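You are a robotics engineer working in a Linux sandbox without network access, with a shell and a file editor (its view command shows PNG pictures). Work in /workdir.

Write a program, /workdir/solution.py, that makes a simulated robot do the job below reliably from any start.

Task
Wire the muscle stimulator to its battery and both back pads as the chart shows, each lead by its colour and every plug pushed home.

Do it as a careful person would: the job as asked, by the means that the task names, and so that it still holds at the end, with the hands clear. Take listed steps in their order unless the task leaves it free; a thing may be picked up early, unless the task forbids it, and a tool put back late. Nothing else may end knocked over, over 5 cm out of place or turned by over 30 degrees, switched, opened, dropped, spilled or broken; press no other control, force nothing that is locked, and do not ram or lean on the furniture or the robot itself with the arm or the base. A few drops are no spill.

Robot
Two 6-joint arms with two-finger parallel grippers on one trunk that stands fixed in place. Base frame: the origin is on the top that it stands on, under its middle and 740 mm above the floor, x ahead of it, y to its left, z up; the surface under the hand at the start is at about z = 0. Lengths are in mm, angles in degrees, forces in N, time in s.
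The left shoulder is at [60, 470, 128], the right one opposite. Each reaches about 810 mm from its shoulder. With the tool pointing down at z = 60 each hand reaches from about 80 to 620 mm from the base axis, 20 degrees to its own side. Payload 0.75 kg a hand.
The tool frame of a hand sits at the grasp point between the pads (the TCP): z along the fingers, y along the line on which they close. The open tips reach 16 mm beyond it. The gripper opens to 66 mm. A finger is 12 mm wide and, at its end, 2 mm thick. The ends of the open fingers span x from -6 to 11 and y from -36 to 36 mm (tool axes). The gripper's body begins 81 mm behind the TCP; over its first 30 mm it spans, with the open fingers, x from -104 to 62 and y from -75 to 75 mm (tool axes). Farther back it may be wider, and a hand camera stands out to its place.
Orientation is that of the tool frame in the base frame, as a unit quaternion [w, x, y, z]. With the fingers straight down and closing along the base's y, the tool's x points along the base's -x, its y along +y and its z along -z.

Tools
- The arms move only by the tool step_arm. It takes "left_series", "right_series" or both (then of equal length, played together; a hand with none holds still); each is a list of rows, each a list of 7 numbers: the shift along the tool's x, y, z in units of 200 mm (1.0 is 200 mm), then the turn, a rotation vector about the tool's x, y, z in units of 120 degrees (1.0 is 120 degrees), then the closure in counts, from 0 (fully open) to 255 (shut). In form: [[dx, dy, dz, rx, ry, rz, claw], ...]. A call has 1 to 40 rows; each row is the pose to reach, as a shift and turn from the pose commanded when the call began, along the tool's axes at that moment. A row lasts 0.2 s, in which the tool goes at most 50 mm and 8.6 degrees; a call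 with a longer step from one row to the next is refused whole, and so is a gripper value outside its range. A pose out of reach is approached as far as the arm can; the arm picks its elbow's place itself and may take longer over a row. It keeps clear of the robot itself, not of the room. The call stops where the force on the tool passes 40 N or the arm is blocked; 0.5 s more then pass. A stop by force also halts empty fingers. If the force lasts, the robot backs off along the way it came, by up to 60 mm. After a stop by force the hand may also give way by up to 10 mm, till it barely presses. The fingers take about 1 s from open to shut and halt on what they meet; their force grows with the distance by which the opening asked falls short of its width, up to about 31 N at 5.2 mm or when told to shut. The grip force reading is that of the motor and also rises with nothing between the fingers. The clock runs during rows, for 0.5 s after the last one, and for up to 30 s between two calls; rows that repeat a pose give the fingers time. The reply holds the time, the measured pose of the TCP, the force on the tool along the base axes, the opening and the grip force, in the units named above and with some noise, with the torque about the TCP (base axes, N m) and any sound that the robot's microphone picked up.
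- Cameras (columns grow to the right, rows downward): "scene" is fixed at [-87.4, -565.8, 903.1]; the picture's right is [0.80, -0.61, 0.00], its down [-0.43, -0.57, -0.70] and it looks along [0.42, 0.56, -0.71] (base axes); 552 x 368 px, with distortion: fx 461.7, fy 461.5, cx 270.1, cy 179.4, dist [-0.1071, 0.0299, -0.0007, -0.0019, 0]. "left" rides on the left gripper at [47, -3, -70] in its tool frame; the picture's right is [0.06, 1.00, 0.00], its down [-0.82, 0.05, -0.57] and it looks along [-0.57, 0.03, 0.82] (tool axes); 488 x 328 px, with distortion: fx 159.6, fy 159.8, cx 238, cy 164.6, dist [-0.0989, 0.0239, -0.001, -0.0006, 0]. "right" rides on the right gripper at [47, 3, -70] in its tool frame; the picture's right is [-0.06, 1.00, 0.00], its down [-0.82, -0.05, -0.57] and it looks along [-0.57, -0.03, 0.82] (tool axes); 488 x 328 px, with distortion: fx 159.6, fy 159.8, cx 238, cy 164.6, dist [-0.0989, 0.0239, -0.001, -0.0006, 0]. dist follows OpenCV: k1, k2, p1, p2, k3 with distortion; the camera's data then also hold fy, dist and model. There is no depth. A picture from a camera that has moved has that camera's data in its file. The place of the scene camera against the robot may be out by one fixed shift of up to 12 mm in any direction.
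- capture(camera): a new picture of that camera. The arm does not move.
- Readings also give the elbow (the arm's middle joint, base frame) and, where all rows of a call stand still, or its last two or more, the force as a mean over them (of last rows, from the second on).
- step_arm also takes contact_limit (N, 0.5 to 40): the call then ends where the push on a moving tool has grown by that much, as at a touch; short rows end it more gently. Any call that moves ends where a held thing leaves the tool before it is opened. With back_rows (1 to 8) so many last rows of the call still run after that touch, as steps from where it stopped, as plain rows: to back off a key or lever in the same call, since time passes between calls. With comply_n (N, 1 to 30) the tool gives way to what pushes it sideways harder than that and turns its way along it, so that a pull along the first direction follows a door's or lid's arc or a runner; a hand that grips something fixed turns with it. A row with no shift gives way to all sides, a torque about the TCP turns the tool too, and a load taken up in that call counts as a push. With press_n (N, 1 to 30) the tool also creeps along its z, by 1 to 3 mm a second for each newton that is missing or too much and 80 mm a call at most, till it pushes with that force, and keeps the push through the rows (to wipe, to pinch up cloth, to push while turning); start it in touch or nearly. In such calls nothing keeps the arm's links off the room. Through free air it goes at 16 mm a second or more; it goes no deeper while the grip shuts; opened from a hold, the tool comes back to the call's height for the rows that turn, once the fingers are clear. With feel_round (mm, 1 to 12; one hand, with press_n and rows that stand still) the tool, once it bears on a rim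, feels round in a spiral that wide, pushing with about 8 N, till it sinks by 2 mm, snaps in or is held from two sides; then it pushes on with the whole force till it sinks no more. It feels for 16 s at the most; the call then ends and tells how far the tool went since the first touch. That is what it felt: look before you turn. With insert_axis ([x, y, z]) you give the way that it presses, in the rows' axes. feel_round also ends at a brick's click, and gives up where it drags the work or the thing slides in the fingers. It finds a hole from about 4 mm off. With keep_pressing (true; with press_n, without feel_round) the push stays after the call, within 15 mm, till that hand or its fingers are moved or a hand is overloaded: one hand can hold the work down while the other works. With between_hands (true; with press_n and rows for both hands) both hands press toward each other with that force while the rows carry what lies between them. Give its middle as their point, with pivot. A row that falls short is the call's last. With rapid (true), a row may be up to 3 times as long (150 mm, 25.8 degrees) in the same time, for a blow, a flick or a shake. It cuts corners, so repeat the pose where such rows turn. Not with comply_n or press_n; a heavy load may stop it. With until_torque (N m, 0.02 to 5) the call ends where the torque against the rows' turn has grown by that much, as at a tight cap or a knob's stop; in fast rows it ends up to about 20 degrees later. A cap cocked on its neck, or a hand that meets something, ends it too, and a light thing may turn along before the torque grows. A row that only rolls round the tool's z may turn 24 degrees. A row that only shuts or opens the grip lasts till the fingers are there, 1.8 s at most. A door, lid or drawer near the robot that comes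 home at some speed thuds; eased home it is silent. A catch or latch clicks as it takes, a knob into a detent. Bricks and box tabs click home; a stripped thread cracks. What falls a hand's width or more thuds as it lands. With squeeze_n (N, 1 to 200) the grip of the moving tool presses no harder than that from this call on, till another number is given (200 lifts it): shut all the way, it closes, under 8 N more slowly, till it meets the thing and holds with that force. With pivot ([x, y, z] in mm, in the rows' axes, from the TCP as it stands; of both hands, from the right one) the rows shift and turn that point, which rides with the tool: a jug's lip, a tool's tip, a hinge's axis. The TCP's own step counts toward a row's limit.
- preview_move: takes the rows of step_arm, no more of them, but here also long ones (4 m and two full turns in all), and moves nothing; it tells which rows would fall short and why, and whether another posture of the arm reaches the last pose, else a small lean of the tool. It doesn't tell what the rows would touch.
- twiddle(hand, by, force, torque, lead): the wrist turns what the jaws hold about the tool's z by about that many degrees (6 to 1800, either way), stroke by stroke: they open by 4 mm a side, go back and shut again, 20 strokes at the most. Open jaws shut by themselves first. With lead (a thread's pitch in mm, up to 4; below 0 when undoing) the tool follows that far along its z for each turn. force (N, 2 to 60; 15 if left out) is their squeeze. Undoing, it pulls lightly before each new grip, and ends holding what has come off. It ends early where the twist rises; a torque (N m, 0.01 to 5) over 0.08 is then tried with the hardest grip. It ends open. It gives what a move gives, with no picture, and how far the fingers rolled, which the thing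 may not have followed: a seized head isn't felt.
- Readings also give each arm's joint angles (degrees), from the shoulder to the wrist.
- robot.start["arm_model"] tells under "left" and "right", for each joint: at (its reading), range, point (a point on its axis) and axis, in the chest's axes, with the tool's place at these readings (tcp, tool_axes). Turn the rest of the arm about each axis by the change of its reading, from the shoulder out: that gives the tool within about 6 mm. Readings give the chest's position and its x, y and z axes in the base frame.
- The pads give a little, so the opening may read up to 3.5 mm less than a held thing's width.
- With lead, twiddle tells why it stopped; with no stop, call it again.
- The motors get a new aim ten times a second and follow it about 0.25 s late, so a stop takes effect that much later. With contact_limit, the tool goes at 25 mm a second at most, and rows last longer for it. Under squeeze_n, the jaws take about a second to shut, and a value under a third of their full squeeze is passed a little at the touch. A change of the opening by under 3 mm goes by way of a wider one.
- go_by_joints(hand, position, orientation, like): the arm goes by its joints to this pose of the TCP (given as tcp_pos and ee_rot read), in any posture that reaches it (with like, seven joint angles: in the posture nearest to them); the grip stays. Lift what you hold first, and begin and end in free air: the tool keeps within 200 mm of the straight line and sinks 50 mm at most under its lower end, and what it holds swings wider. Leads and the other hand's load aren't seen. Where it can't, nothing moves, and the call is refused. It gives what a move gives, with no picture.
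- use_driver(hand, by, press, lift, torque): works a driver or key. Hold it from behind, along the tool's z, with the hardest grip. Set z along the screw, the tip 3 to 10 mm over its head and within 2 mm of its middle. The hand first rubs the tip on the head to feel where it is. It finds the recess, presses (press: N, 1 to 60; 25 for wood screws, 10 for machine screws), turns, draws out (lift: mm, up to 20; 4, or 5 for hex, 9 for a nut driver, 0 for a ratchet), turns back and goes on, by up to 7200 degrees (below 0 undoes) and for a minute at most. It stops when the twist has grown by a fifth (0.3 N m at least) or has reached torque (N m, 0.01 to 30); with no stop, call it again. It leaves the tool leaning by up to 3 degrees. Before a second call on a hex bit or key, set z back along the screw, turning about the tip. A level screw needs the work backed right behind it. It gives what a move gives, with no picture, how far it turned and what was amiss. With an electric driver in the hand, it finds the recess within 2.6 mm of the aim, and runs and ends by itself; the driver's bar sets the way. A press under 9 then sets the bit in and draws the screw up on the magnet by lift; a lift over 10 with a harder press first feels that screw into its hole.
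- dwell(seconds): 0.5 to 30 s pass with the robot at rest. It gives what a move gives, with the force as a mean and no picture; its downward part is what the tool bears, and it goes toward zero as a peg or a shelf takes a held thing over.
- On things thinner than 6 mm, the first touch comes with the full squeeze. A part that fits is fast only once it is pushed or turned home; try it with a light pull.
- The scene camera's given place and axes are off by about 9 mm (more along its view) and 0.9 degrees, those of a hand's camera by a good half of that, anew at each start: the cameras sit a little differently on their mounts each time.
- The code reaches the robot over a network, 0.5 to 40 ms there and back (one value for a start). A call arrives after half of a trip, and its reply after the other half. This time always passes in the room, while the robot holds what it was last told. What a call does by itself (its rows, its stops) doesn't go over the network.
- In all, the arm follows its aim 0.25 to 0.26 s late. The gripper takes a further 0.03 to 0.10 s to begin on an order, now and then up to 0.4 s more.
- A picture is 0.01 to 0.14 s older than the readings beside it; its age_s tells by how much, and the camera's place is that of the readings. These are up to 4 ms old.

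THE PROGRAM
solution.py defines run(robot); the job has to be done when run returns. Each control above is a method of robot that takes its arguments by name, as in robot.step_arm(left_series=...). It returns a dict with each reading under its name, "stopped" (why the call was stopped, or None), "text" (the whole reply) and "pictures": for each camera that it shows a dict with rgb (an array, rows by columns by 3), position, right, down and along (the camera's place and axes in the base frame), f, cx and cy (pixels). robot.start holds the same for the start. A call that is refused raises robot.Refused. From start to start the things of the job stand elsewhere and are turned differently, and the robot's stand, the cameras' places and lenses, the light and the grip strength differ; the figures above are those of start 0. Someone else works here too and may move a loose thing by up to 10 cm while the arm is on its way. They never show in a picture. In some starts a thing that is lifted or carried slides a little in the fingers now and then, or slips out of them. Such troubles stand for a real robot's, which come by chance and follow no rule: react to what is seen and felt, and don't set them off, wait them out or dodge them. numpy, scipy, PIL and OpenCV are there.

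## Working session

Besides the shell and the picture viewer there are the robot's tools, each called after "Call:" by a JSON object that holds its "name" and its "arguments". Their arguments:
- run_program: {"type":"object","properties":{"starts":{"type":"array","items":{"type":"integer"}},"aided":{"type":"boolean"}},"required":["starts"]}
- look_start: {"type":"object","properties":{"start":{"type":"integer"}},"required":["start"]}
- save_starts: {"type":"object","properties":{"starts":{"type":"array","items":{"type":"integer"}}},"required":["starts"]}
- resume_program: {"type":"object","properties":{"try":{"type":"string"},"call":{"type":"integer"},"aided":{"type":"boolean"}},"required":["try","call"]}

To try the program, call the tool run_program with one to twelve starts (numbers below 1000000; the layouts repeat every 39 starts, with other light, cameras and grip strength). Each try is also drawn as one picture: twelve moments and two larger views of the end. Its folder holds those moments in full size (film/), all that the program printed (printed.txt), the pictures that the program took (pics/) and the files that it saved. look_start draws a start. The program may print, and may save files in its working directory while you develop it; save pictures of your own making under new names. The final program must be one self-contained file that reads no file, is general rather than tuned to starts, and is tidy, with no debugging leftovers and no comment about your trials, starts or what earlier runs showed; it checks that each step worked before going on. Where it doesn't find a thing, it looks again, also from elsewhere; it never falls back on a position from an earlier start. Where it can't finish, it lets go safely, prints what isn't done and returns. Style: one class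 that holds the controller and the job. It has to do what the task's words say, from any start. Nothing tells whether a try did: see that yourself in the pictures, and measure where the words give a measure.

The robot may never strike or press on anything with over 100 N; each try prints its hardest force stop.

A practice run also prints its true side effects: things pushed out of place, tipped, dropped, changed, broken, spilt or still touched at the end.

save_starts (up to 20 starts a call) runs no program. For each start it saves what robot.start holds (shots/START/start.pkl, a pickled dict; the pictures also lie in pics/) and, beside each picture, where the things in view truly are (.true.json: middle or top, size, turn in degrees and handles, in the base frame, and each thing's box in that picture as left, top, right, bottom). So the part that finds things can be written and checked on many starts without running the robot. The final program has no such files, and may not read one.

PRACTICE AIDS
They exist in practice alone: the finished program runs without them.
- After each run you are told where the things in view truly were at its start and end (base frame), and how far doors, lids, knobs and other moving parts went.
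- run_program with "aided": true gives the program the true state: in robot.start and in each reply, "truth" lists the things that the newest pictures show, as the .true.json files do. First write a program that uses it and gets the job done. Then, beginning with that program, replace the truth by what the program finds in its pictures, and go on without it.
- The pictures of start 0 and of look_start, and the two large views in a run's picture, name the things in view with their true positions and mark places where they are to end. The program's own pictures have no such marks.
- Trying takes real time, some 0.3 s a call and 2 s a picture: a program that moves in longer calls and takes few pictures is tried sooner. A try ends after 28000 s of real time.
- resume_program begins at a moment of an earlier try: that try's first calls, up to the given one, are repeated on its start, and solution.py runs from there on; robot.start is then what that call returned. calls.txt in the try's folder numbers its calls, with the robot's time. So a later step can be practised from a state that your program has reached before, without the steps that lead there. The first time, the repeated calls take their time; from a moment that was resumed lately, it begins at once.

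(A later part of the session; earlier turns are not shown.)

View /tmp/s185.png

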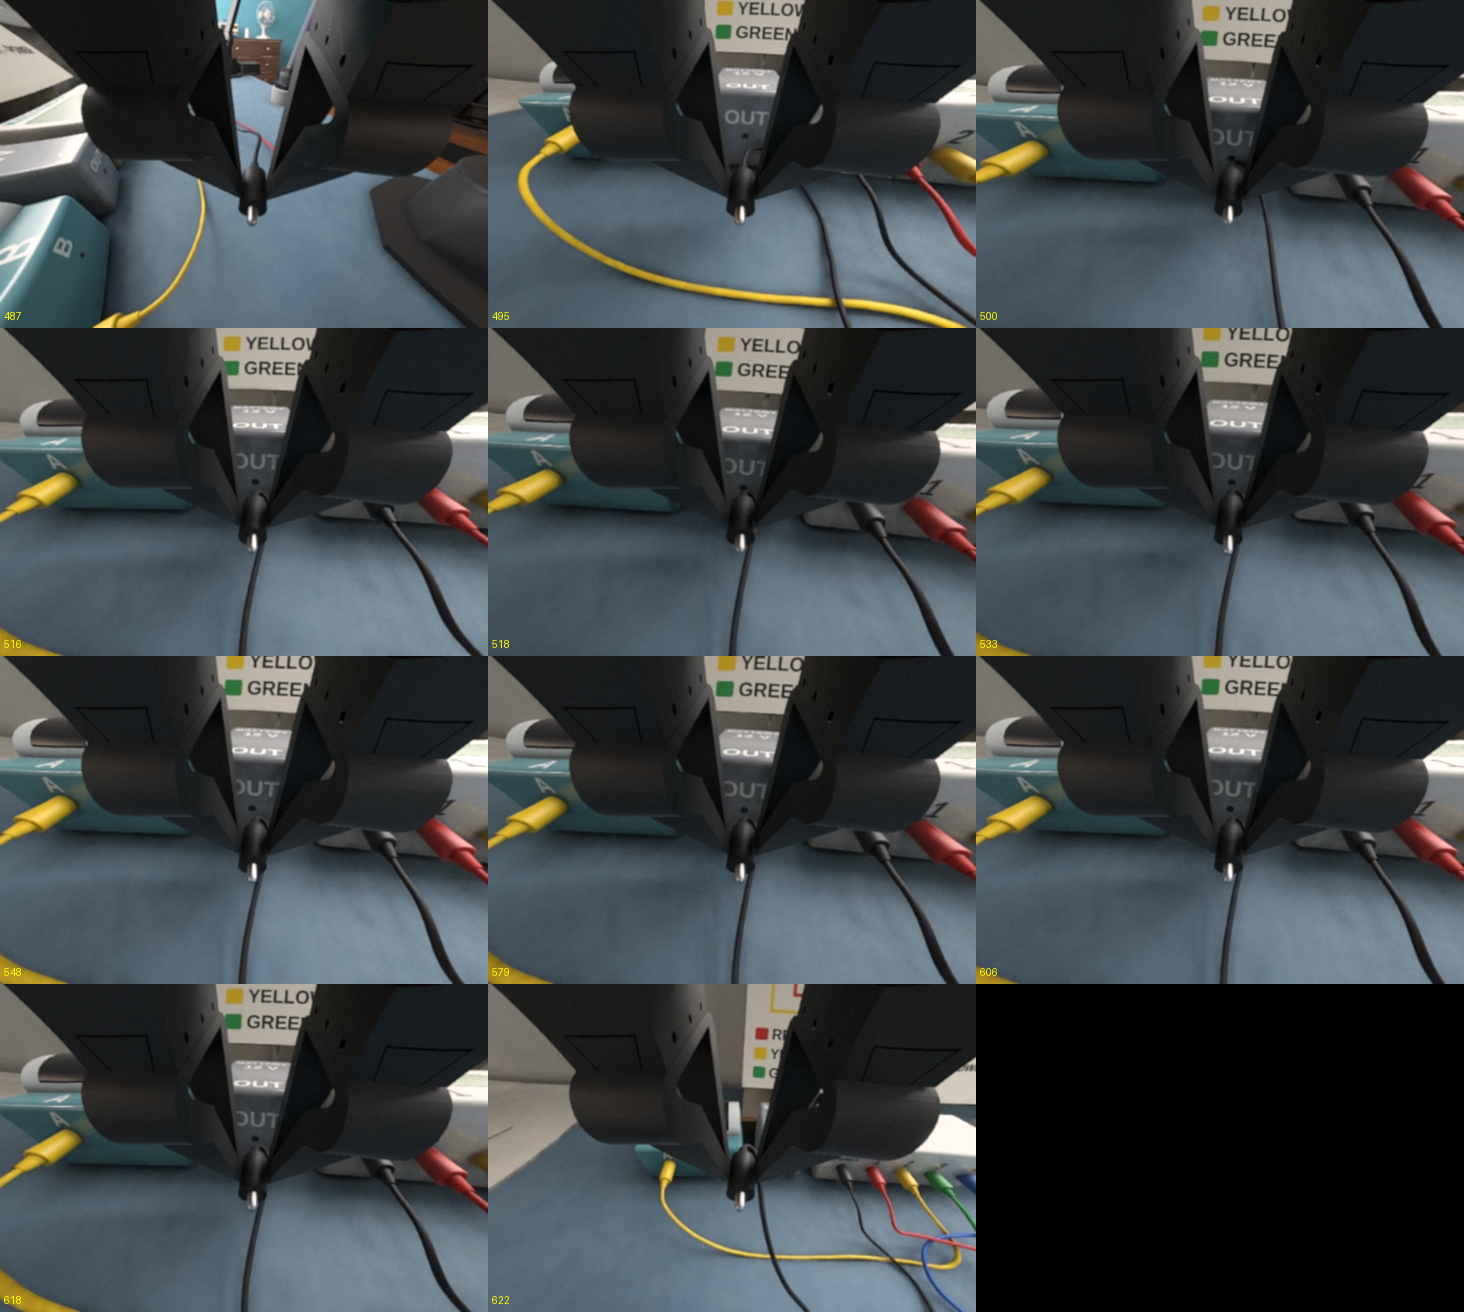

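```bash
cd /workdir; cat src/a_head.py src/f_hand.py
```

```text
"""Wires the muscle stimulator to its battery and both back pads as the chart shows.

Lengths are in mm and angles in radians unless a name or a docstring says degrees.
A pose is a 4 x 4 matrix in the base frame.
"""
import itertools
from types import SimpleNamespace as Record

import cv2
import numpy as np
from scipy.ndimage import gaussian_filter1d, map_coordinates
from scipy.optimize import linear_sum_assignment

DEG = np.pi / 180
JOINTS = [0, 1, 3, 4, 5, 6]
UP = np.array([0.0, 0.0, 1.0])
TABLE = 3.5

# The soft joints: stiffness (N m / rad), the band in which friction holds them, and the
# sag of shoulder and elbow for each mm that the wrist stands out from them.
STIFFNESS = np.array([43.0, 265.0, 227.0, 10.4, 37.0, 10.4])
FRICTION = np.array([0.3, 0.5, 0.45, 0.2, 0.18, 0.22]) * DEG
SAG = np.array([0.0, 0.0017, 0.0020, 0.0, 0.0, 0.0]) * DEG
# How far the tool may come to rest behind its goal with nothing holding it back.
FREE_TRAIL = 2.6

ARM_REACH, HAND_LENGTH, TRUNK_RADIUS = 582.0, 200.0, 45.0

# Stations of the left hand as (x, y, z, heading, pitch, roll), the angles in degrees.
REST = (290, 420, 210, 0, 0)
SURVEY_STATIONS = np.array([(300, 330, 150, -10, 42, 0), (265, 290, 85, 0, 8, 0), (290, 200, 140, -30, 40, 8),
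                            (290, 60, 135, 10, 45, -5), (270, 40, 85, 0, 12, -22), (260, 150, 100, 25, 20, 10)])
SCAN_STATIONS = np.array([(350, 380, 190, 0, 18), (270, 380, 190, 0, 8), (240, 380, 190, 0, -12),
                          (240, 130, 190, 0, -12), (270, 130, 190, 0, 8), (350, 130, 190, 0, 18)])
TRAVEL_HEIGHT, HOVER, CLOSE_RANGE = 112.0, 70.0, 230.0
# The parts by which a lying plug can be taken: how high over the table the fingertips close on each, and
# how crowded the barrel must be for it to be chosen. Only a plug that is held by its barrel is plugged in.
TIP_GAPS = {"barrel": 1.5, "top": 4.0, "pin": 3.5, "cable": -1.5}
HANDICAPS = {"barrel": 0.0, "top": 0.55, "pin": 1.0, "cable": 0.8}
GRIP_PITCH, GRIP_OPENING, NARROW_OPENING = 15, 26.0, 21.0
SOFT_SQUEEZE, FULL_SQUEEZE = 8, 200
# The upward force that is read only when the fingertips rest on something (N).
TOUCH_FORCE = 8.0
# How far the closing fingers squeeze a plug forward and down.
GRIP_CREEP = np.array([2.0, 0.0, -1.7])
# The most that a push adds to the joints' friction, before and after the pin has entered, and
# the reading at which any push ends (N).
ENTRY_FORCE, PUSH_FORCE, STRAIN_LIMIT = 6.0, 11.0, 29.0
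# Where the pin is aimed, to the left of and above a hole, in one try after the other.
AIMS = [(0, 0), (0, 0), (0, -2), (0, 2), (2, 0), (-2, 0), (0, -4), (0, 4)]

# The devices: half width, height of the front, and of a hump behind it.
DEVICES = {"left pad": (75, 70, 26), "battery": (35, 80, 0), "stimulator": (125, 85, 0), "right pad": (75, 70, 26)}
SOCKET_HEIGHT = 40.0
LABEL_RISE = 17.7
# Each socket: its device, its place along the front, and its place across the chart.
SOCKETS = {
    "A": ("left pad", -30, -172.0), "B": ("left pad", 30, -137.6),
    "OUT": ("battery", 0, -80.0), "POWER": ("stimulator", -96, -29.7),
    "1": ("stimulator", -48, -2.6), "2": ("stimulator", 0, 24.7),
    "3": ("stimulator", 48, 52.0), "4": ("stimulator", 96, 78.8),
    "C": ("right pad", -30, 134.7), "D": ("right pad", 30, 169.0),
}
CHART_FOOT, CHART_LEAN, CHART_SETBACK = 102.5, 29.3 * DEG, 118.0
CHART_LABEL_ROW, CHART_WIRE_ROWS = 228.8, (174, 177, 180)
# The shares of red, green and blue light that the chart's inks take from its paper.
INKS = {"yellow": (0.15, 0.3, 0.94), "blue": (0.715, 0.6, 0.36), "black": (0.575, 0.575, 0.58),
        "red": (0.33, 0.66, 0.675), "green": (0.66, 0.44, 0.61)}
CHART_SQUARES = [(-184.2, 83.0), (-184.2, 53.0), (-184.2, 23.0), (17.3, 83.0), (17.3, 53.0)]

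# The printed characters as strokes (x, y, x, y, ...), 14 units high.
GLYPHS = {
    "1": [(-3.5, 3.5, .5, 5.9, .5, -6), (-3.4, -6, 4.1, -6)],
    "2": [(-3.6, 3.5, -2.7, 5.5, 0, 6.2, 2.6, 5.4, 3.2, 3.2, 2.1, .9, -2.4, -3, -3.7, -5.9, 3.7, -5.9)],
    "3": [(-3.5, 3.9, -2.4, 5.7, 0, 6.2, 2.3, 5.5, 2.9, 3.4, 1.7, 1, -.7, .3),
          (-.7, .3, 2.1, -.4, 3.5, -3, 2.6, -5.4, 0, -6.1, -2.7, -5.5, -3.8, -3.7)],
    "4": [(2.1, -6, 2.1, 5.9, 1.4, 5.9, -4.5, -3, 4.3, -3)],
    "A": [(-5.5, -6, -.6, 5.8, .4, 5.8, 5.3, -6), (-3.5, -2.4, 3.3, -2.4)],
    "B": [(.4, .2, 3.7, -.8, 4.8, -3, 3.8, -5.3, .9, -6, -4.7, -6, -4.7, 5.9),
          (-4.7, 5.9, .4, 5.9, 3, 5.3, 3.7, 3.4, 2.7, 1.2, .4, .2, -4.7, .2)],
    "C": [(4.6, 3.9, 2.7, 5.5, .3, 6.1, -2.5, 5.3, -4.5, 3, -5.3, 0),
          (4.6, -3.9, 2.7, -5.5, .3, -6.1, -2.5, -5.3, -4.5, -3, -5.3, 0)],
    "D": [(-4.6, -5.9, -4.6, 5.9, -.5, 5.9, 3, 4.7, 4.9, .2, 3.1, -4.5, -.3, -5.9, -4.6, -5.9)],
    "O": [(0, 6.1, 2.8, 5.3, 4.8, 3, 5.6, 0, 4.8, -3, 2.8, -5.3, 0, -6.1),
          (0, 6.1, -2.8, 5.3, -4.8, 3, -5.6, 0, -4.8, -3, -2.8, -5.3, 0, -6.1)],
    "U": [(-4.7, 6, -4.7, -2, -3.6, -5, 0, -6.1, 3.6, -5, 4.7, -2, 4.7, 6)],
    "T": [(-5, 5.9, 5, 5.9), (0, 5.9, 0, -5.9)],
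}
OUT_LETTERS = {"O": -11.8, "U": 1.4, "T": 13.1}
STAMP_SCALE = 4

# Edges of a finger's outline as (x, out from the opening, z) in the tool frame.
FINGER_EDGES = np.array([
    [(14.7, 15.1, -15.1), (8.6, 2.3, 14.6)], [(7.4, 0.1, 15.8), (-0.8, -0.1, 15.3)],
    [(-2.0, 0.1, 13.5), (-23.2, 6.1, -45.2)], [(-18.4, 7.8, -60.7), (-18.5, 7.8, -62.9)],
    [(8.3, 5.2, -32.8), (10.4, 5.9, -42.6)], [(11.6, 6.3, -44.9), (17.6, 6.8, -51.2)],
    [(16.0, 7.8, -56.0), (7.5, 7.8, -56.0)]])
FINGER_CORNERS = np.array([
    (-2, 0, 16), (8.6, 0, 16), (8.6, 2.3, 15), (-25, 6.2, -50), (-19, 7.8, -81), (19, 6, -38),
    (27, 7, -50), (21, 28, -38), (26, 31, -46), (-25, 31, -52), (20, 36, -70), (-19, 36, -81)])
BODY = np.array([(x, y, -81) for x in (-35, 0, 35) for y in (-75, -50, 50, 75)]
                + [(x, y, z) for x, z in ((-104, -81), (-70, -81), (45, -62), (65, -70)) for y in (-25, 25)])
FULL_OPENING = 66.0

# The leads' colours as log(red / green) and log(blue / green), taken against the table's.
TINTS = {"yellow": (0.35, -1.21), "blue": (-0.25, 0.43), "black": (0.18, -0.11),
         "red": (1.14, -0.17), "green": (-0.57, -0.66)}
# A cable's length, and the span within which it is slack however it runs.
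CABLE_LENGTH, SLACK_SPAN = 480.0, 190.0
# A plug's frame sits in the middle of its barrel, with x along the pin.
PLUG_RADIUS, HALF_BARREL, CABLE_RADIUS = 8.0, 14.0, 2.1
PIN_LENGTH = {**dict.fromkeys(TINTS, 14.0), "black": 10.0}
# Barrel, sleeve and the start of the cable, each as rings of points.
PLUG_PARTS = [
    np.array([(along, radius * np.cos(angle), radius * np.sin(angle))
              for along, radius in rings for angle in np.arange(0, 360, 15) * DEG])
    for rings in ([(13.7, 8), (-12.7, 8), (-14, 6.7)], [(-10, 5.5), (-24, 3.1)], [(-20, 2.1), (-33, 2.1)])]
# Edges of a held plug's barrel, each from one (along, radius, degrees from the top) to another.
PLUG_EDGES = np.array([
    [(along, radius * np.sin(angle * DEG), radius * np.cos(angle * DEG))
     for along, radius, angle in np.linspace(start, end, 13)]
    for start, end in [((13.7, 7.9, -70), (13.7, 7.9, 0)), ((13.7, 7.9, 0), (13.7, 7.9, 70)),
                       ((-13.1, 7.6, 95), (-13.1, 7.6, 140)), ((-13.1, 7.6, -95), (-13.1, 7.6, -140)),
                       ((-12, 7.85, 86), (13, 7.85, 86)), ((-12, 7.85, -86), (13, 7.85, -86)),
                       ((-13.2, 7.4, -60), (-13.2, 7.4, 60))]])

    # ------------------------------------------------------------------ choosing poses

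    def clearance(self, pose, opening, spare=None):
        """How far the hand stays from devices, chart, trunk and the plugs in all sockets but one."""
        fingers = self.fingers(opening)
        part = np.linspace(0, 1, 12)[:, None, None, None]
        points = self.apply(pose, np.vstack([(part * fingers + (1 - part) * fingers[:, :1]).reshape(-1, 3), BODY]))
        gaps = [self.within(self.face("chart"), points)[:, 2], np.hypot(points[:, 0], points[:, 1]) - TRUNK_RADIUS]
        for owner, (half_width, height, hump) in DEVICES.items():
            across, up, out = self.within(self.face(owner), points).T
            gaps.append(np.max([abs(across) - half_width, up - height - np.clip(-out - 15, 0, hump), out], axis=0))
        for socket in self.filled - {spare}:
            mouth, inward = self.socket_place(socket)
            nearest = mouth - np.outer(np.clip((mouth - points) @ inward, 0, 30), inward)
            gaps.append(np.linalg.norm(points - nearest, axis=1) - PLUG_RADIUS)
        return np.min(gaps)

    def reaches(self, arm, pose):
        wrist = self.apply(pose, [0, 0, -HAND_LENGTH])
        return np.linalg.norm(wrist - arm.points[1]) < ARM_REACH and self.inverse(arm, pose) is not None

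    def allowed(self, arm, pose):
        """Asks the robot whether it could take a pose near its own base."""
        if np.linalg.norm(pose[:2, 3] - arm.points[0, :2]) > 300:
            return True
        rows = self.rows(arm, [self.command_for(arm, self.inverse(arm, pose))])
        try:
            return "every row is in reach" in self.robot.preview_move(**{arm.side + "_series": rows})["text"]
        except self.robot.Refused:
            return False

    def grasp_pose(self, spot, way):
        """The tool's pose round a lying plug or a spot of its cable, with the fingertips near the table."""
        rotation = self.attitude(spot.heading / DEG + way.flip, way.pitch, way.roll)
        tips = TABLE + TIP_GAPS[spot.part]
        depth = (spot.place[2] + (self.fingers(2 * spot.radius) @ rotation[2]).min() - tips) / rotation[2, 2]
        return self.pose(spot.place - rotation @ [0.5, 0, depth], rotation)

    def choose_grasp(self, arms, spot, direct):
        """The easiest way for one of these arms to take a spot, or None. A direct way suits plugging in."""
        ways, flips, tilts = [], [0] if direct else [0, 180], [0, -7, 7] + ([] if direct else [20, -25])
        opening = GRIP_OPENING if spot.apart or spot.behind else NARROW_OPENING
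        for flip, tilt, roll in itertools.product(flips, tilts, (0, 8, -8, 16, -16, 25, -25)):
            way = Record(spot=spot, direct=direct, flip=flip, pitch=tilt + GRIP_PITCH * (spot.part == "barrel"),
                         roll=roll, opening=opening + 2 * (spot.radius - PLUG_RADIUS))
            pose = self.grasp_pose(spot, way)
            above = self.shifted(pose, -HOVER * pose[:3, 2])
            gap = min(self.clearance(step, way.opening) for step in [pose, *self.between(pose, above, 30, 10)])
            cost = abs(roll) + 1.5 * abs(tilt) + flip / 4 + 8 * max(4 - gap, 0)
            ways += [(cost + np.linalg.norm(spot.place - arm.points[1]) / 20, arm, way, pose, above)
                     for arm in arms if gap > -4]
        for _, arm, way, pose, above in sorted(ways, key=lambda entry: entry[0]):
            if self.reaches(arm, pose) and self.reaches(arm, above) and self.allowed(arm, pose):
                return Record(arm=arm, **vars(way))
        return None

    def choose_way(self, spots, socket):
        """The way to take the first of these spots that can be taken, or None."""
        for spot in spots:
            way = spot.part == "barrel" and self.choose_grasp(self.servers(socket), spot, True)
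            way = way or self.choose_grasp(self.arms, spot, False)
            if way:
                return way
        return None

    def handles(self, plug, socket):
        """The spots by which to take a plug. The barrel comes first, unless it is crowded or has failed."""
        def cost(spot):
            same = [abs(spot.behind - other.behind) < 12 for other in self.tried[socket] if other.part == spot.part]
            if spot is plug:
                return spot.crowding + len(same)
            return (spot.crowding + HANDICAPS[spot.part] + abs(spot.behind - 33) / 300 * (spot.part == "cable")
                    + 0.3 * (detours + len(same) + sum(same)))

        detours = sum(spot.part != "barrel" for spot in self.tried[socket])
        return sorted([plug, *plug.handles], key=cost)

    def front(self):
        """How far ahead the devices' fronts are when they stand against the batten."""
        return self.places["chart"][0] - CHART_SETBACK

    def slack(self, socket):
        """How far a socket can give way before its device stands against the batten."""
        return max(self.front() - self.socket_place(socket)[0][0], 0)

    def seat(self, socket, back=0.0, roll=0.0):
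        """The pose of a plug that stands so far out of its home in a socket."""
        mouth, inward = self.socket_place(socket)
        rotation = np.column_stack([inward, np.cross(UP, inward), UP]) @ self.turn([roll * DEG, 0, 0])
        return self.pose(mouth - (HALF_BARREL + back) * inward, rotation)

    def usual_grip(self):
        """A well held plug's pose in the tool frame."""
        return self.pose([0.5, 0, 11], self.attitude(0, GRIP_PITCH).T)

    def roll_for(self, arm, socket, spare=7):
        """The least lean to its own side (degrees) with which an arm reaches that far beyond a socket, or None."""
        back = -self.slack(socket) - spare
        for roll in -arm.sign * np.arange(0, 25, 4):
            if self.reaches(arm, self.seat(socket, back, roll) @ np.linalg.inv(self.usual_grip())):
                return roll
        return None

    def servers(self, socket):
        """The arms that can plug into a socket, the nearer one first."""
        across = self.socket_place(socket)[0][1]
        return [arm for arm in sorted(self.arms, key=lambda arm: -arm.sign * across)
                if self.roll_for(arm, socket, spare=10) is not None]

    # ------------------------------------------------------------------ taking and laying down

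    def rise(self, arm):
        """Draws the hand back along its fingers, then up to where it passes over everything."""
        for _ in range(2):
            pose = self.tool(arm)
            missing = TRAVEL_HEIGHT - pose[2, 3]
            if missing > 12:
                clear = self.shifted(pose, -min(missing, HOVER) * pose[:3, 2])
                clear = clear if self.reaches(arm, clear) else self.shifted(pose, missing / 2 * UP)
                self.move(arm, clear, self.shifted(clear, (TRAVEL_HEIGHT - clear[2, 3]) * UP), step=20, free=False)
        if not arm.command_known:
            self.anchor(arm)

    def park(self, arm):
        rest = self.station(arm, *REST)
        if np.linalg.norm(self.tool(arm)[:3, 3] - rest[:3, 3]) > 20:
            self.rise(arm)
            self.move(arm, rest)

    def go(self, arm, goal):
        """Takes a hand to a pose by a way over everything, with the other arm out of the way."""
        self.park(self.right if arm is self.left else self.left)
        change, goals, step = self.difference(self.tool(arm), goal), [goal], 20
        if np.linalg.norm(change[:2]) > 25 or np.linalg.norm(change[3:]) > 20 * DEG:
            self.rise(arm)
            goals, step = [self.shifted(goal, max(TRAVEL_HEIGHT - goal[2, 3], 0) * UP), goal], 25 if arm.held else 35
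< truncated lines 263-387 >
...)
        if way.direct and not spot.apart:
            self.shut(arm)

    def hold(self, arm, socket, state, behind=0):
        arm.held = Record(socket=socket, colour=self.wiring[socket], behind=behind,
                          taken=np.array(state), state=np.array(state))

    def lift(self, arm, apart):
        """Lifts what the fingers have closed on, and puts it back unless that is the one lead alone.

        Beside a plug that seemed to lie apart, only the black lead can have been overlooked.
        """
        low = self.tool(arm)
        self.rise(arm)
        high, view = self.tool(arm), self.look(arm)
        try:
            self.check_grip(view)
            self.check_alone(arm, view, ["black"] if apart else TINTS)
        except self.Setback:
            if self.width(arm) > 0.6:
                self.move(arm, high, self.shifted(low, -20 * low[:3, 2]), step=20, free=False)
            if self.width(arm) > 11:
                self.move(arm, self.shifted(low, 3 * UP), step=7, free=False)
            self.let_go(arm)
            raise

    def check_alone(self, arm, view, colours):
        """Checks that none of these leads has come along. What only lies behind the fingers shifts as they move."""
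        pose, suspects = self.tool(arm), True
        aside = np.sign(self.within(pose, arm.points[0])[1]) * pose[:3, 1]
        ahead = np.cross(pose[:3, 1], UP)
        stations = [self.shifted(pose, shift)
                    for shift in (25 * aside, 20 * aside + 25 * ahead, 40 * aside - 15 * ahead + 20 * UP)]
        swing = -np.clip(np.arctan2(ahead[1], ahead[0]), -45 * DEG, 45 * DEG)
        stations.append(self.pose(stations[-1][:3, 3], self.turn(swing * UP) @ pose[:3, :3]))
        for station in (None, *stations):
            if station is not None:
                self.move(arm, station, step=15, free=False)
                view = self.look(arm)
                self.check_grip(view)
            seen, on_barrel = self.snags(view, colours)
            if (seen & suspects).sum((0, 1)).max() < 30:
                return
            suspects = (cv2.dilate(np.uint8(seen & suspects), self.disc(7)) > 0) | on_barrel
        raise self.Setback("another lead was caught in the fingers")

    def check_grip(self, view):
        """Measures how the plug sits in the fingers now."""
        held = view.arm.held
        if view.width < (0.6 if held.behind else 11):
            raise self.Setback(f"the {held.colour} plug is not in the fingers")
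        if not held.behind:
            state, score = self.fit_grip(view, held.taken)
            held.state = state if score > 0.15 else held.state

    def lay_pose(self, arm, place, heading):
        """The tool's pose in which the held plug lies at that place. One that has swung far stays a little tilted."""
        held = arm.held
        spot, swing = place - held.behind * self.ahead(heading), held.state[4] - held.taken[4]
        tilt = swing - np.clip(swing, -12 * DEG, 12 * DEG)
        lying = self.plug_pose([*spot[:2], TABLE + PLUG_RADIUS + 1 + 8 * abs(tilt), heading, tilt])
        goal = lying @ np.linalg.inv(self.grip(held.state))
        goal[2, 3] += max(TABLE + 1.5 - self.apply(goal, self.fingers(GRIP_OPENING))[..., 2].min(), 0)
        return goal

    def lay(self, arm, place, heading):
        """Lays the held plug on the table and lets go. One that dangles lands first, and its cable behind it."""
        goal, dangling = self.lay_pose(arm, place, heading), max(arm.held.behind - 20, 0)
        self.go(arm, self.shifted(goal, (20 + abs(arm.held.behind)) * UP + 0.8 * dangling * self.ahead(heading)))
        self.move(arm, goal, step=7, free=False)
        self.let_go(arm)

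    def let_go(self, arm):
        """Opens the fingers, draws back, and notes where the plug has come to lie."""
        colour, arm.held = arm.held.colour, None
        self.set_opening(arm, GRIP_OPENING)
        self.rise(arm)
        self.set_opening(arm, FULL_OPENING)
        self.note_plugs(self.look(arm), [colour])

    def lay_down(self, arm):
        """Lays the held plug on a clear spot near by, from which a hand can take it to its socket."""
        held, servers = arm.held, self.servers(arm.held.socket)
        taker = servers[0] if len(servers) == 1 else arm
        now = self.tool(arm) @ self.grip(held.state)
        sides = self.places["right pad"][1] - 90, self.places["left pad"][1] + 90
        if taker is arm:
            across = np.clip(arm.sign * max(arm.sign * now[1, 3], 60), *sides)
            heading = np.clip(np.arctan2(now[1, 0], now[0, 0]), -70 * DEG, 70 * DEG)
        else:
            across, heading = -60 * arm.sign, -45 * DEG * arm.sign
        middle = np.array([np.clip(now[0, 3], 200, self.front() - 110), across])
        self.go(arm, self.pose([middle[0] + 20, across + 60 * arm.sign, 160], self.attitude(0, 8)))
        view = self.look(arm)
        self.check_grip(view)
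        self.read_tints(view)
        grid, shown = self.table_grid(view, TABLE + CABLE_RADIUS, 3.0)
        clear = {colour: shown & (self.flatten(view, share, grid) < 0.3) for colour, share in view.shares.items()}
        room = np.min([3 * cv2.distanceTransform(np.uint8(mask), cv2.DIST_L2, 5) + 10 * (colour == held.colour)
                       for colour, mask in clear.items()], axis=0)
        merit = np.minimum(room, 30) - np.abs(grid[..., :2] - middle) @ [0.06, 0.1]
        merit -= 50 * ((grid[..., 1] < sides[0]) | (grid[..., 1] > sides[1]) | (grid[..., 0] < 130))
        for place in grid.reshape(-1, 3)[np.argsort(-merit.ravel())[:2500:5]]:
            goal = self.lay_pose(arm, place, heading)
            again = self.plug_pose([*place[:2], TABLE + PLUG_RADIUS, heading, 0]) @ np.linalg.inv(self.usual_grip())
            if all(self.reaches(hand, self.shifted(pose, 60 * UP + [8, -8 * hand.sign, 0]))
                   and self.clearance(pose, GRIP_OPENING) > 15 for hand, pose in ((arm, goal), (taker, again))):
                self.tried[held.socket] = [spot for spot in self.tried[held.socket] if spot.part != "barrel"]
                return self.lay(arm, place, heading)
        raise self.Setback(f"no room to lay the {held.colour} plug down")

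    # ------------------------------------------------------------------ plugging in

    def tip(self, arm):
        """The place of the held plug's tip."""
        length = HALF_BARREL + PIN_LENGTH[arm.held.colour]
        return self.apply(self.tool(arm) @ self.grip(arm.held.state), [length, 0, 0])

    def line_up(self, arm, socket, roll, gap, aim=0.0):
        """Holds the pin's tip that far before a socket, the more exactly the nearer it is."""
        held = arm.held
        if abs(held.state[4] - held.taken[4]) > 21 * DEG:
            raise self.Setback(f"the {held.colour} plug has swung in the fingers")
        grip, pin = self.grip(held.state), PIN_LENGTH[held.colour]
        goal = self.shifted(self.seat(socket, pin + gap, roll) @ np.linalg.inv(grip), aim)
        if self.inverse(arm, goal) is None:
            raise self.Setback(f"socket {socket} is out of reach")
        if np.linalg.norm(self.difference(self.tool(arm), goal)[1:3]) > 20:
            self.go(arm, goal)
        tolerance = (0.6 + gap / 12) * np.array([2, 1, 1])
        self.settle(arm, goal, self.apply(grip, [HALF_BARREL + pin, 0, 0]), tolerance)

    def follow_socket(self, arm, socket, tolerance):
        """Sights the socket between the fingers. False if it is more than so many pixels from where it was."""
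        view, owner = self.look(arm), SOCKETS[socket][0]
        self.check_grip(view)
        self.match_marks(view, int(tolerance) + 3, [owner])
        own = [mark.socket == socket for mark, _ in view.seen]
        if not any(own) or np.abs(self.mark_errors(view)[own]).max(1).min() > tolerance:
            return False
        place = self.places[owner]
        self.adjust([view], [(place, place.copy(), [0.7, 0.7, 0.2 * DEG])], 0.2)
        arm.drift = view.drift.copy()
        return True

    def slant(self, arm, inward):
        """How the camera's line of sight over the pin's tip falls for each mm into a socket."""
        ray = self.tip(arm) - (self.tool(arm) @ self.mount(arm))[:3, 3]
        return ray / (ray @ inward) - inward

    def push(self, arm, socket, roll, aim=None):
        """Feeds the pin into a socket until it snaps home or goes no farther. True if it is well in.

        The tip comes down the line of sight, which meets the hole however far off that is, and keeps the height
        at which it touches. With no aim, the pin is in the hole already. The joints are soft, so what the plug
        falls short of each step is kept as a force along its axis, a smaller one till the pin has entered.
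        A loose device slides back and squares up against the batten; the hand turns with it.
        """
        pin = PIN_LENGTH[arm.held.colour]
        from_tip = np.linalg.inv(self.grip(arm.held.state) @ self.pose([HALF_BARREL + pin, 0, 0], np.eye(3)))
        mouth, inward = self.socket_place(socket)
        skew, slack, slant = self.places[SOCKETS[socket][0]][2], self.slack(socket), self.slant(arm, inward)
        point, left = self.tip(arm), np.cross(UP, inward)
        line, heading, force, lift = np.r_[point[:2], mouth[2]], skew, 0.0, 0.0
        touched = entered = aim is None
        self.snapped = False
        for _ in range(70):
            depth = (point - mouth) @ inward
            if not touched:
                line = mouth + aim + np.clip(depth + (1.5 if force < 0.3 else -0.7), -3, 1.2) * slant
                touched = force > 1 or depth > 4
            if not entered and depth > 4.5 + (slack if force > 2.5 else 0):
                entered, line = True, np.r_[point[:2], line[2] + np.clip(point[2] - line[2], -0.5, 1)]
            if force > (PUSH_FORCE if entered else ENTRY_FORCE) or depth > pin + slack + 8:
                break
            heading = skew * np.clip(1 - (depth - pin + 4) / (slack + 2), 0, 1)
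            ahead, miss = self.ahead(heading), line - point
            lift = np.clip(lift + 0.5 * touched * (miss[2] - np.clip(miss[2], -0.8, 0.8)), -4, 4)
            step = (2.5 if force < 5 else 1.5) * ahead + (0.3 if entered else 1) * (miss @ left) * left
            goal = self.pose(point + step + (miss[2] + lift) * UP,
                             self.turn(heading * UP) @ self.turn([roll * DEG, 0, 0]))
            going = self.exert(arm, goal @ from_tip, point, force * ahead)
            moved, point = (self.tip(arm) - point) @ ahead, self.tip(arm)
            strain = -ahead @ self.reading[arm.side + "_ft_force"]
            if self.snapped or not going or self.width(arm) < 11 or strain > STRAIN_LIMIT:
                break
            lacking = (2.5 - moved) / self.give(arm, point, ahead)
            force = max(force + np.clip(lacking * min(1 + force / 2, 2.2), -2, 1.2), 0)
        self.exert(arm, self.tool(arm), point, np.zeros(3))
        depth = (self.tip(arm) - mouth) @ inward
        inside = pin if self.snapped else np.clip(depth - slack, 0, pin)
        if depth > 4:
            self.put_socket(socket, self.tip(arm) - inside * self.ahead(heading), heading)
        return inside > 7

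    def put_socket(self, socket, mouth, heading):
        """Notes that a socket's device has moved to there."""
        owner, along, _ = SOCKETS[socket]
        self.places[owner][:] = *(mouth + along * self.ahead(heading + np.pi / 2))[:2], heading

    def back_out(self, arm, socket):
        """Draws the pin straight back from a socket. False if the socket has come along with it."""
        mouth, inward = self.socket_place(socket)
        way_back = 18 + (self.tip(arm) - mouth) @ inward
        self.move(arm, self.shifted(self.tool(arm), -way_back * inward), step=5, free=False)
        view = self.look(arm)
        self.check_grip(view)
        self.match_marks(view, 8, [SOCKETS[socket][0]])
        if any(mark.socket == socket for mark, _ in view.seen):
            return True
        self.put_socket(socket, self.tip(arm) - 5 * inward, np.arctan2(inward[1], inward[0]))
        return False

    def take_again(self, arm, socket, roll, gap, aside):
        """Takes a plug that sticks in its socket, squarely."""
        grip = self.usual_grip()
        goal = self.seat(socket, gap, roll) @ self.pose([0, aside, 0], np.eye(3)) @ np.linalg.inv(grip)
        arm.opening = GRIP_OPENING
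        self.go(arm, self.shifted(goal, -45 * goal[:3, 2]))
        self.settle(arm, goal, grip[:3, 3], [1.5, 0.8, 0.8])
        self.shut(arm)
        self.hold(arm, socket, [-0.5, 0, -11, 0, -GRIP_PITCH * DEG])

    def approach(self, arm, socket, gaps):
        """Brings the pin up to a socket, sighting it at each gap. Gives the hand's lean."""
        trusted = False
        for _ in range(3):
            roll = self.roll_for(arm, socket)
            if roll is None:
                raise self.Setback(f"socket {socket} is out of reach")
            if self.clearance(self.seat(socket, 2, roll) @ np.linalg.inv(self.grip(arm.held.state)), 16) < 0:
                raise self.Setback(f"the {arm.held.colour} plug sits askew in the fingers")
            for gap in gaps:
                self.line_up(arm, socket, roll, gap)
                sighted = self.follow_socket(arm, socket, 9 if trusted and gap > 10 else 3.5)
                if not sighted and gap > 10 and not trusted:
                    break
            else:
                return roll
            # Either the device has moved, or a cable hides the socket from here.
            before = self.socket_place(socket)[0]
            self.find_device(arm, socket)
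            gaps, trusted = (40, 18, 9), np.linalg.norm(self.socket_place(socket)[0] - before) < 3
        raise self.Setback(f"socket {socket} does not stay in its place")

    def plug_in(self, arm, socket):
        """Puts the held plug into a socket and lets go of it there."""
        self.find_device(arm, socket)
        if self.popped:
            raise self.Setback("a plug was pulled out")
        for count, (left, up) in enumerate(AIMS):
            roll = self.approach(arm, socket, (14,) if count else (40, 18, 9))
            inward = self.socket_place(socket)[1]
            aim = left * np.cross(UP, inward) + up * UP
            self.line_up(arm, socket, roll, 4.5, aim - 5 * self.slant(arm, inward))
            if self.push(arm, socket, roll, aim):
                break
            if not self.back_out(arm, socket):
                self.push(arm, socket, roll)
                break
            if not arm.command_known:
                self.line_up(arm, socket, roll, 40)
                self.anchor(arm)
        else:
            raise self.Setback(f"the {arm.held.colour} plug did not go into socket {socket}")
        self.filled.add(socket)
        self.tried[socket].clear()
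        self.leave_plug(arm)

    def leave_plug(self, arm):
        arm.held = None
        self.set_opening(arm, GRIP_OPENING)
        self.rise(arm)
```

```bash
cd /workdir; cat src/e_plugs.py
```

```text
    # ------------------------------------------------------------------ seeing the plugs

    @staticmethod
    def fingers(opening):
        return (FINGER_CORNERS + [0, opening / 2, 0]) * [[[1, 1, 1]], [[1, -1, 1]]]

    @staticmethod
    def disc(size):
        return cv2.getStructuringElement(cv2.MORPH_ELLIPSE, (size, size))

    def open_pixels(self, view):
        """1 where the fingers leave the view free, else 0."""
        mask = np.ones(view.grey.shape, np.uint8)
        for finger in self.project(view.arm.lens, self.mount(view.arm), self.fingers(view.width)):
            corner = view.arm.lens.size * [finger[:, 0].mean() > view.arm.lens.centre[0], 1]
            cv2.fillConvexPoly(mask, cv2.convexHull(np.int32(np.round([*finger, corner]))), 0)
        return cv2.erode(mask, np.ones((5, 5), np.uint8)).astype(np.float32)

    def on_bench(self, points):
        """Whether points lie on the part of the table between the arms' bases and the devices."""
        x, y = points[..., 0], points[..., 1]
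        free = (x > 50) & (x < self.places["chart"][0] - 100) & (np.hypot(x - 30, abs(y) - 470) > 110)
        for owner, (half_width, _, _) in DEVICES.items():
            local = self.within(self.face(owner), points)
            free &= (local[..., 2] > 4) | (abs(local[..., 0]) > half_width + 4)
        return free

    def table_grid(self, view, height, step):
        """Points at that height round the camera, and which of them show the bench."""
        camera = self.camera(view)
        reach = 1.6 * (camera[2, 3] - height)
        x, y = np.mgrid[max(camera[0, 3] - reach, 40):min(camera[0, 3] + reach, 480):step,
                        camera[1, 3] - reach:camera[1, 3] + reach:step]
        grid = np.dstack([x, y, np.full_like(x, height)])
        near = np.hypot(x - camera[0, 3], y - camera[1, 3]) < reach
        return grid, near & self.on_bench(grid) & (self.flatten(view, view.open, grid) > 0.99)

    def read_tints(self, view):
        """Gives each pixel its share, from 0 to 1, of each lead's colour."""
        view.open = self.open_pixels(view)
        level = np.log(cv2.GaussianBlur(view.rgb, (0, 0), 0.6) + 6)
        grid, shown = self.table_grid(view, TABLE, 6.0)
        samples = self.flatten(view, level, grid)[shown] if shown.sum() > 60 else level[view.open > 0]
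        view.level = level = level - np.median(samples, axis=0)
        tint = level[..., [0, 2]] - level[..., 1:2]
        view.shares = {}
        for colour, own in TINTS.items():
            size = np.hypot(*own)
            along, across = tint @ own / size, abs(tint @ [-own[1], own[0]]) / size
            view.shares[colour] = np.float32(np.clip(1.6 * along / size - 0.3, 0, 1)
                                             * np.clip(2.5 - across / (0.04 + 0.2 * abs(along)), 0, 1))
        shine = cv2.morphologyEx(level.min(2), cv2.MORPH_TOPHAT, self.disc(9)) > 0.15
        shine &= level.max(2) > 0.2
        for share in view.shares.values():
            share[shine] = cv2.morphologyEx(share, cv2.MORPH_CLOSE, self.disc(9))[shine]
        coloured = cv2.dilate(np.linalg.norm(tint - TINTS["black"], axis=2), np.ones((3, 3), np.uint8))
        coloured += cv2.dilate(np.uint8((level[..., 0] > 0.3) & (tint[..., 1] < -0.33)), np.ones((5, 5), np.uint8))
        # Unlike a shadow on the blue table, a black lead is as free of blue as the fingers are.
        red, _, blue = np.median(level[view.open == 0], axis=0)
        neutral = (level[..., 0] - 1.1 * level[..., 2]) / np.clip(red - blue, 0.18, 0.36)
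        view.shares["black"] = np.float32(
            np.clip((neutral - 0.35) / 0.53, 0, 1)
            * np.clip(0.6 - level[..., 2] / 0.3, 0, 1) * np.clip((0.6 - coloured) / 0.15, 0, 1))
        view.leads = self.lead_masks(view)

    def plug_pose(self, state):
        """The pose of a plug from its (x, y, z, heading, rise)."""
        return self.pose(state[:3], self.turn(UP * state[3]) @ self.turn([0, -state[4], 0]))

    def outline_depth(self, lens, camera, pose, pixels):
        """How many pixels deep each pixel lies within the outline of each part of a plug."""
        depths = []
        for points in PLUG_PARTS:
            part = self.project(lens, camera, self.apply(pose, points))
            hull = part[cv2.convexHull(np.float32(part), returnPoints=False).ravel()]
            along = np.roll(hull, -1, 0) - hull
            normals = along[:, ::-1] * [-1, 1] / (np.linalg.norm(along, axis=1, keepdims=True) + 1e-9)
            depths.append((normals @ pixels.T - (hull * normals).sum(1, keepdims=True)).min(0))
        return np.array(depths)

    def fit_outline(self, view, colour, guesses):
        """Fits a lying plug's outline to a colour, from the best of these states.

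        Gives the state, and a score that is 1 for a plug that is seen whole and alone.
        """
        lens, camera, share = view.arm.lens, self.camera(view), view.shares[colour]
        scale = lens.focus[0] / max(self.within(camera, guesses[0][:3])[2], 30)

        def surroundings(states, margin, stride):
            corners = np.vstack([self.project(lens, camera, self.apply(self.plug_pose(state), np.vstack(PLUG_PARTS)))
                                 for state in states])
            low = np.clip(corners.min(0) - margin, 0, lens.size).astype(int)
            high = np.clip(corners.max(0) + margin, 0, lens.size).astype(int)
            pixels = np.mgrid[low[0]:high[0]:stride, low[1]:high[1]:stride].reshape(2, -1).T
            pixels = pixels[view.open[pixels[:, 1], pixels[:, 0]] > 0]
            return pixels, share[pixels[:, 1], pixels[:, 0]]

        def errors(state, blur):
            depth = self.outline_depth(lens, camera, self.plug_pose(state), pixels).max(0)
            return (strength[0] * (1 + np.tanh((depth - 0.1) / blur)) / 2 - values) / 0.3

        strength, stride = np.ones(1), max(int(1.5 * scale), 1)
        pixels, values = surroundings(guesses, 3, stride)
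        start = np.array(min(guesses, key=lambda guess: np.square(errors(guess, 1 + scale)).sum()), float)
        state = start.copy()
        for blur, stride in ((1 + scale, stride), (1.1, 1)):
            pixels, values = surroundings([state], 3 + 2 * blur, stride)
            self.fit([(state, start, [10, 10, 0.05, 0.5, 0.002]), (strength, 1, 0.3)],
                     [(lambda: errors(state, blur), [state, strength])], 4)
        depths = self.outline_depth(lens, camera, self.plug_pose(state), pixels)
        front, back = self.project(lens, camera, self.apply(self.plug_pose(state), [(10, 0, 0), (-10, 0, 0)]))
        aside = abs((pixels - back) @ ((front - back)[::-1] * [1, -1]))
        barrel, outer = depths[0] > 1, depths.max(0)
        tail, rim = (depths[0] < -1) & (outer > 0.5), (outer < -1.5) & (outer > -4)
        if barrel.sum() < 200 * scale ** 2 or tail.sum() < 3 or rim.sum() < 20:
            return state, 0.0
        middle = aside < 0.5 * aside[barrel].max()
        nose = rim & middle & ((pixels - front) @ (front - back) > 0)
        disc = self.disc(2 * int(4.5 * scale + 0.5) + 1)
        bulk = 0.3 * values + 0.7 * cv2.morphologyEx(share, cv2.MORPH_OPEN, disc)[pixels[:, 1], pixels[:, 0]]
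        spill = max(1.8 * bulk[rim].mean(), bulk[nose].sum() / (nose.sum() + 1))
        return state, 0.8 * values[barrel & ~middle].mean() + 0.2 * values[tail].mean() - spill

    def fit_lying(self, view, colour, near, headings):
        """A plug that lies near a place, with the spots by which to take it and a score for its being one."""
        guesses = [[*(near[:2] + along * self.ahead(heading)[:2]), TABLE + PLUG_RADIUS, heading, 0]
                   for heading in headings for along in (0, 6, -6)]
        state, score = self.fit_outline(view, colour, guesses)
        plug = Record(colour=colour, place=state[:3], heading=state[3], radius=PLUG_RADIUS, part="barrel",
                      behind=0, range=np.linalg.norm(state[:3] - self.camera(view)[:3, 3]))
        if colour == "black":
            along, across = np.mgrid[-10:11:2.0, -4:5:2.0]
            barrel = self.apply(self.plug_pose(state), np.dstack([along, across, 0 * along]))
            level = np.median(self.flatten(view, view.level, barrel), axis=(0, 1))
            score -= 2.5 * max(np.linalg.norm(level[[0, 2]] - level[1] - TINTS[colour]) - 0.08, 0)
        plug.handles = self.trace_cable(view, plug) if score > 0.3 else []
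        astray = not self.places["right pad"][1] - 160 < state[1] < self.places["left pad"][1] + 200
        pixel = self.pixels(view, plug.place)
        cut_off = min(*pixel, *(view.arm.lens.size - pixel)) < 10
        cable_gaps = 5 - sum(30 < spot.behind < 55 for spot in plug.handles)
        plug.score = score - 0.25 * (astray or cut_off) - 0.03 * cable_gaps
        for spot in (plug, *plug.handles):
            spot.crowding, spot.apart = self.crowding(view, spot) if plug.range < CLOSE_RANGE else (0, False)
        return plug

    def find_plugs(self, view, colours):
        """The loose plugs of these colours that a picture shows on the table."""
        self.read_tints(view)
        grid, shown = self.table_grid(view, TABLE + PLUG_RADIUS, 2.0)
        pixels = self.pixels(view, grid).astype(np.float32)
        plugs = []
        for colour in colours:
            flat = cv2.remap(view.shares[colour] * view.open, pixels, None, cv2.INTER_LINEAR)
            thick = cv2.GaussianBlur(flat, (0, 0), 2.5) - 0.8 * cv2.GaussianBlur(flat, (0, 0), 12)
            peaks = shown & (thick > 0.35) & (thick == cv2.dilate(thick, np.ones((17, 17), np.uint8)))
            found = []
            for middle in grid[peaks][np.argsort(-thick[peaks])[:4]]:
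                plug = self.fit_lying(view, colour, middle, np.arange(-170, 180, 20) * DEG)
                if plug.score < 0.75:
                    turned = self.fit_lying(view, colour, plug.place, plug.heading + np.arange(160, 201, 10) * DEG)
                    plug = max(plug, turned, key=lambda fit: fit.score)
                if plug.score > 0.36 and all(np.linalg.norm(plug.place - other.place) > 15 for other in found):
                    found.append(plug)
            plugs += found
        return plugs

    def trace_cable(self, view, plug):
        """The spots by which a lying plug can be taken if its barrel is not free: its top, pin and cable."""
        def spot(part, place, behind, radius=CABLE_RADIUS):
            return Record(colour=plug.colour, part=part, place=place, heading=heading, radius=radius, behind=behind)

        share, heading = view.shares[plug.colour] * view.open, plug.heading
        spots = [spot("top", plug.place, 0, PLUG_RADIUS), spot("pin", plug.place + 25 * self.ahead(heading), -25)]
        place = plug.place - 21 * self.ahead(heading)
        for behind in range(26, 90, 5):
            bends = np.arange(-24, 25, 3) * DEG * min((behind - 21) / 15, 1)
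            rays = [[place - length * self.ahead(heading + bend) for length in range(3, 15, 2)] for bend in bends]
            seen = self.flatten(view, share, np.array(rays)).mean(1) - 0.5 * abs(bends)
            heading += bends[seen.argmax()]
            place = np.r_[(place - 5 * self.ahead(heading))[:2], max(place[2] - 1.5, TABLE + CABLE_RADIUS)]
            spots += [spot("cable", place, behind)] if seen.max() > 0.3 else []
        return spots

    def lead_masks(self, view):
        """For each lead, 1 at the pixels that surely show it."""
        def clean(mask):
            return cv2.medianBlur(np.float32(mask), 3)

        def around(mask, size):
            return cv2.distanceTransform(np.uint8(mask == 0), cv2.DIST_L2, 3) <= size

        masks = {colour: clean(share * view.open > 0.5) for colour, share in view.shares.items()}
        # Colour bleeds: the edge of yellow passes for green, and a shadow beside a coloured lead for black.
        masks["green"] *= ~around(masks["yellow"], 3)
        light = view.level.max(2)
        black = masks.pop("black") * (light < -0.2)
        lines = (cv2.morphologyEx(light, cv2.MORPH_BLACKHAT, self.disc(21)) > 0.2) & ~around(sum(masks.values()), 5.5)
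        return {**masks, "black": clean(black * around(clean(black * lines), 16))}

    def crowding(self, view, spot):
        """How much of other leads lies on and beside a spot where fingers would close, and whether none is near."""
        along, across = np.meshgrid(np.arange(-7 - 0.5 * spot.radius, 10 + 2 * spot.radius, 0.8),
                                    np.linspace(-17, 17, 43))
        points = self.apply(self.plug_pose([*spot.place, spot.heading, 0]), np.dstack([along, across, 0 * along]))
        seen = {colour: self.flatten(view, mask, points) > 0.5 for colour, mask in view.leads.items()}
        light = self.flatten(view, view.level.max(2), points)
        if spot.behind == 0:
            seen["black"] |= (light < np.median(light, axis=1, keepdims=True) - 0.5) & (np.hypot(along, across) < 7)
        seen[spot.colour] &= (abs(across) > spot.radius + 3) & (spot.behind >= 0)
        near = np.any(list(seen.values()), axis=0)
        length = np.count_nonzero(along[0] < 3 + spot.radius)
        stray, across = (near & (abs(across) < max(spot.radius + 5, 9)))[:, :length], across[:, :length]
        beside = [(stray & (side * across > spot.radius + 1)).any(0).mean() for side in (1, -1)]
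        over = stray[(abs(across) < 7) & (abs(across) > 3.5 * (spot.part == "pin"))].mean()
        crowding = 2 * over + min(5 * min(beside), 1) if spot.part == "top" else 10 * over + max(beside)
        other_plug = cv2.erode(np.uint8(near[:, :length]), np.ones((9, 7), np.uint8), borderValue=0).any()
        return crowding + other_plug, near.sum() < 5

    def snags(self, view, colours):
        """Where round the fingertips each of these leads shows, and which of them lie on the held barrel."""
        self.read_tints(view)
        held, mount = view.arm.held, self.mount(view.arm)
        x, y = np.mgrid[-14:28:0.6, -14:14:0.6]
        pixels = self.project(view.arm.lens, mount, np.dstack([x, y, 8 + 0 * x]))
        seen = np.dstack([self.sample(view.leads[colour], pixels) > 0.5 for colour in TINTS])
        seen &= [colour in colours and colour != held.colour for colour in TINTS]
        depth = self.outline_depth(view.arm.lens, mount, self.grip(held.state), pixels.reshape(-1, 2))[0]
        return seen, seen[depth.reshape(x.shape) > 2].sum(0) * (held.behind == 0) > 25

    def grip(self, state):
        """A held plug's pose in the tool frame."""
        return self.pose(0, self.attitude()) @ self.plug_pose(state)

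    def edge_scores(self, view, camera, poses):
        """How clearly a picture shows the edges of a plug's barrel in each of these poses."""
        level = cv2.GaussianBlur(view.rgb, (0, 0), 0.6) / 100
        pixels = self.project(view.arm.lens, camera, [self.apply(pose, PLUG_EDGES) for pose in poses])
        along = np.gradient(pixels, axis=2)
        along *= 0.8 / np.linalg.norm(along, axis=-1, keepdims=True)
        steps = [np.linalg.norm(self.sample(level, pixels + step) - self.sample(level, pixels - step), axis=-1)
                 for step in (along[..., ::-1] * [1, -1], along)]
        return (np.sqrt(steps[0] + 0.01) - np.sqrt(steps[1] + 0.01)).mean((1, 2))

    def fit_grip(self, view, expected):
        """The state of the plug in the fingers, found by its edges, and how clear these are."""
        # The plug may lie farther forward, nearer to the camera, or with its pin higher.
        modes = np.array([[1, 0, 0, 0, 0], [-0.5, 0, 0.87, 0, 0], [0, 0, 0, 0, DEG]])
        changes = np.array(list(itertools.product(np.arange(-12, 12, 0.6), [0], range(-36, 25, 4))))
        for scale in (1, 1, 1, 0.5, 0.25, 0):
            scores = self.edge_scores(view, self.mount(view.arm), map(self.grip, expected + changes @ modes))
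            best = np.argmax(scores - np.log1p(np.abs(changes) / [3, 3, 6]) @ [0.02, 0.05, 0.025])
            change = changes[best]
            changes = change + scale * np.array(list(itertools.product((-1, 0, 1), repeat=3))) * [0.4, 1.5, 2]
        return expected + change @ modes, scores[best]
```

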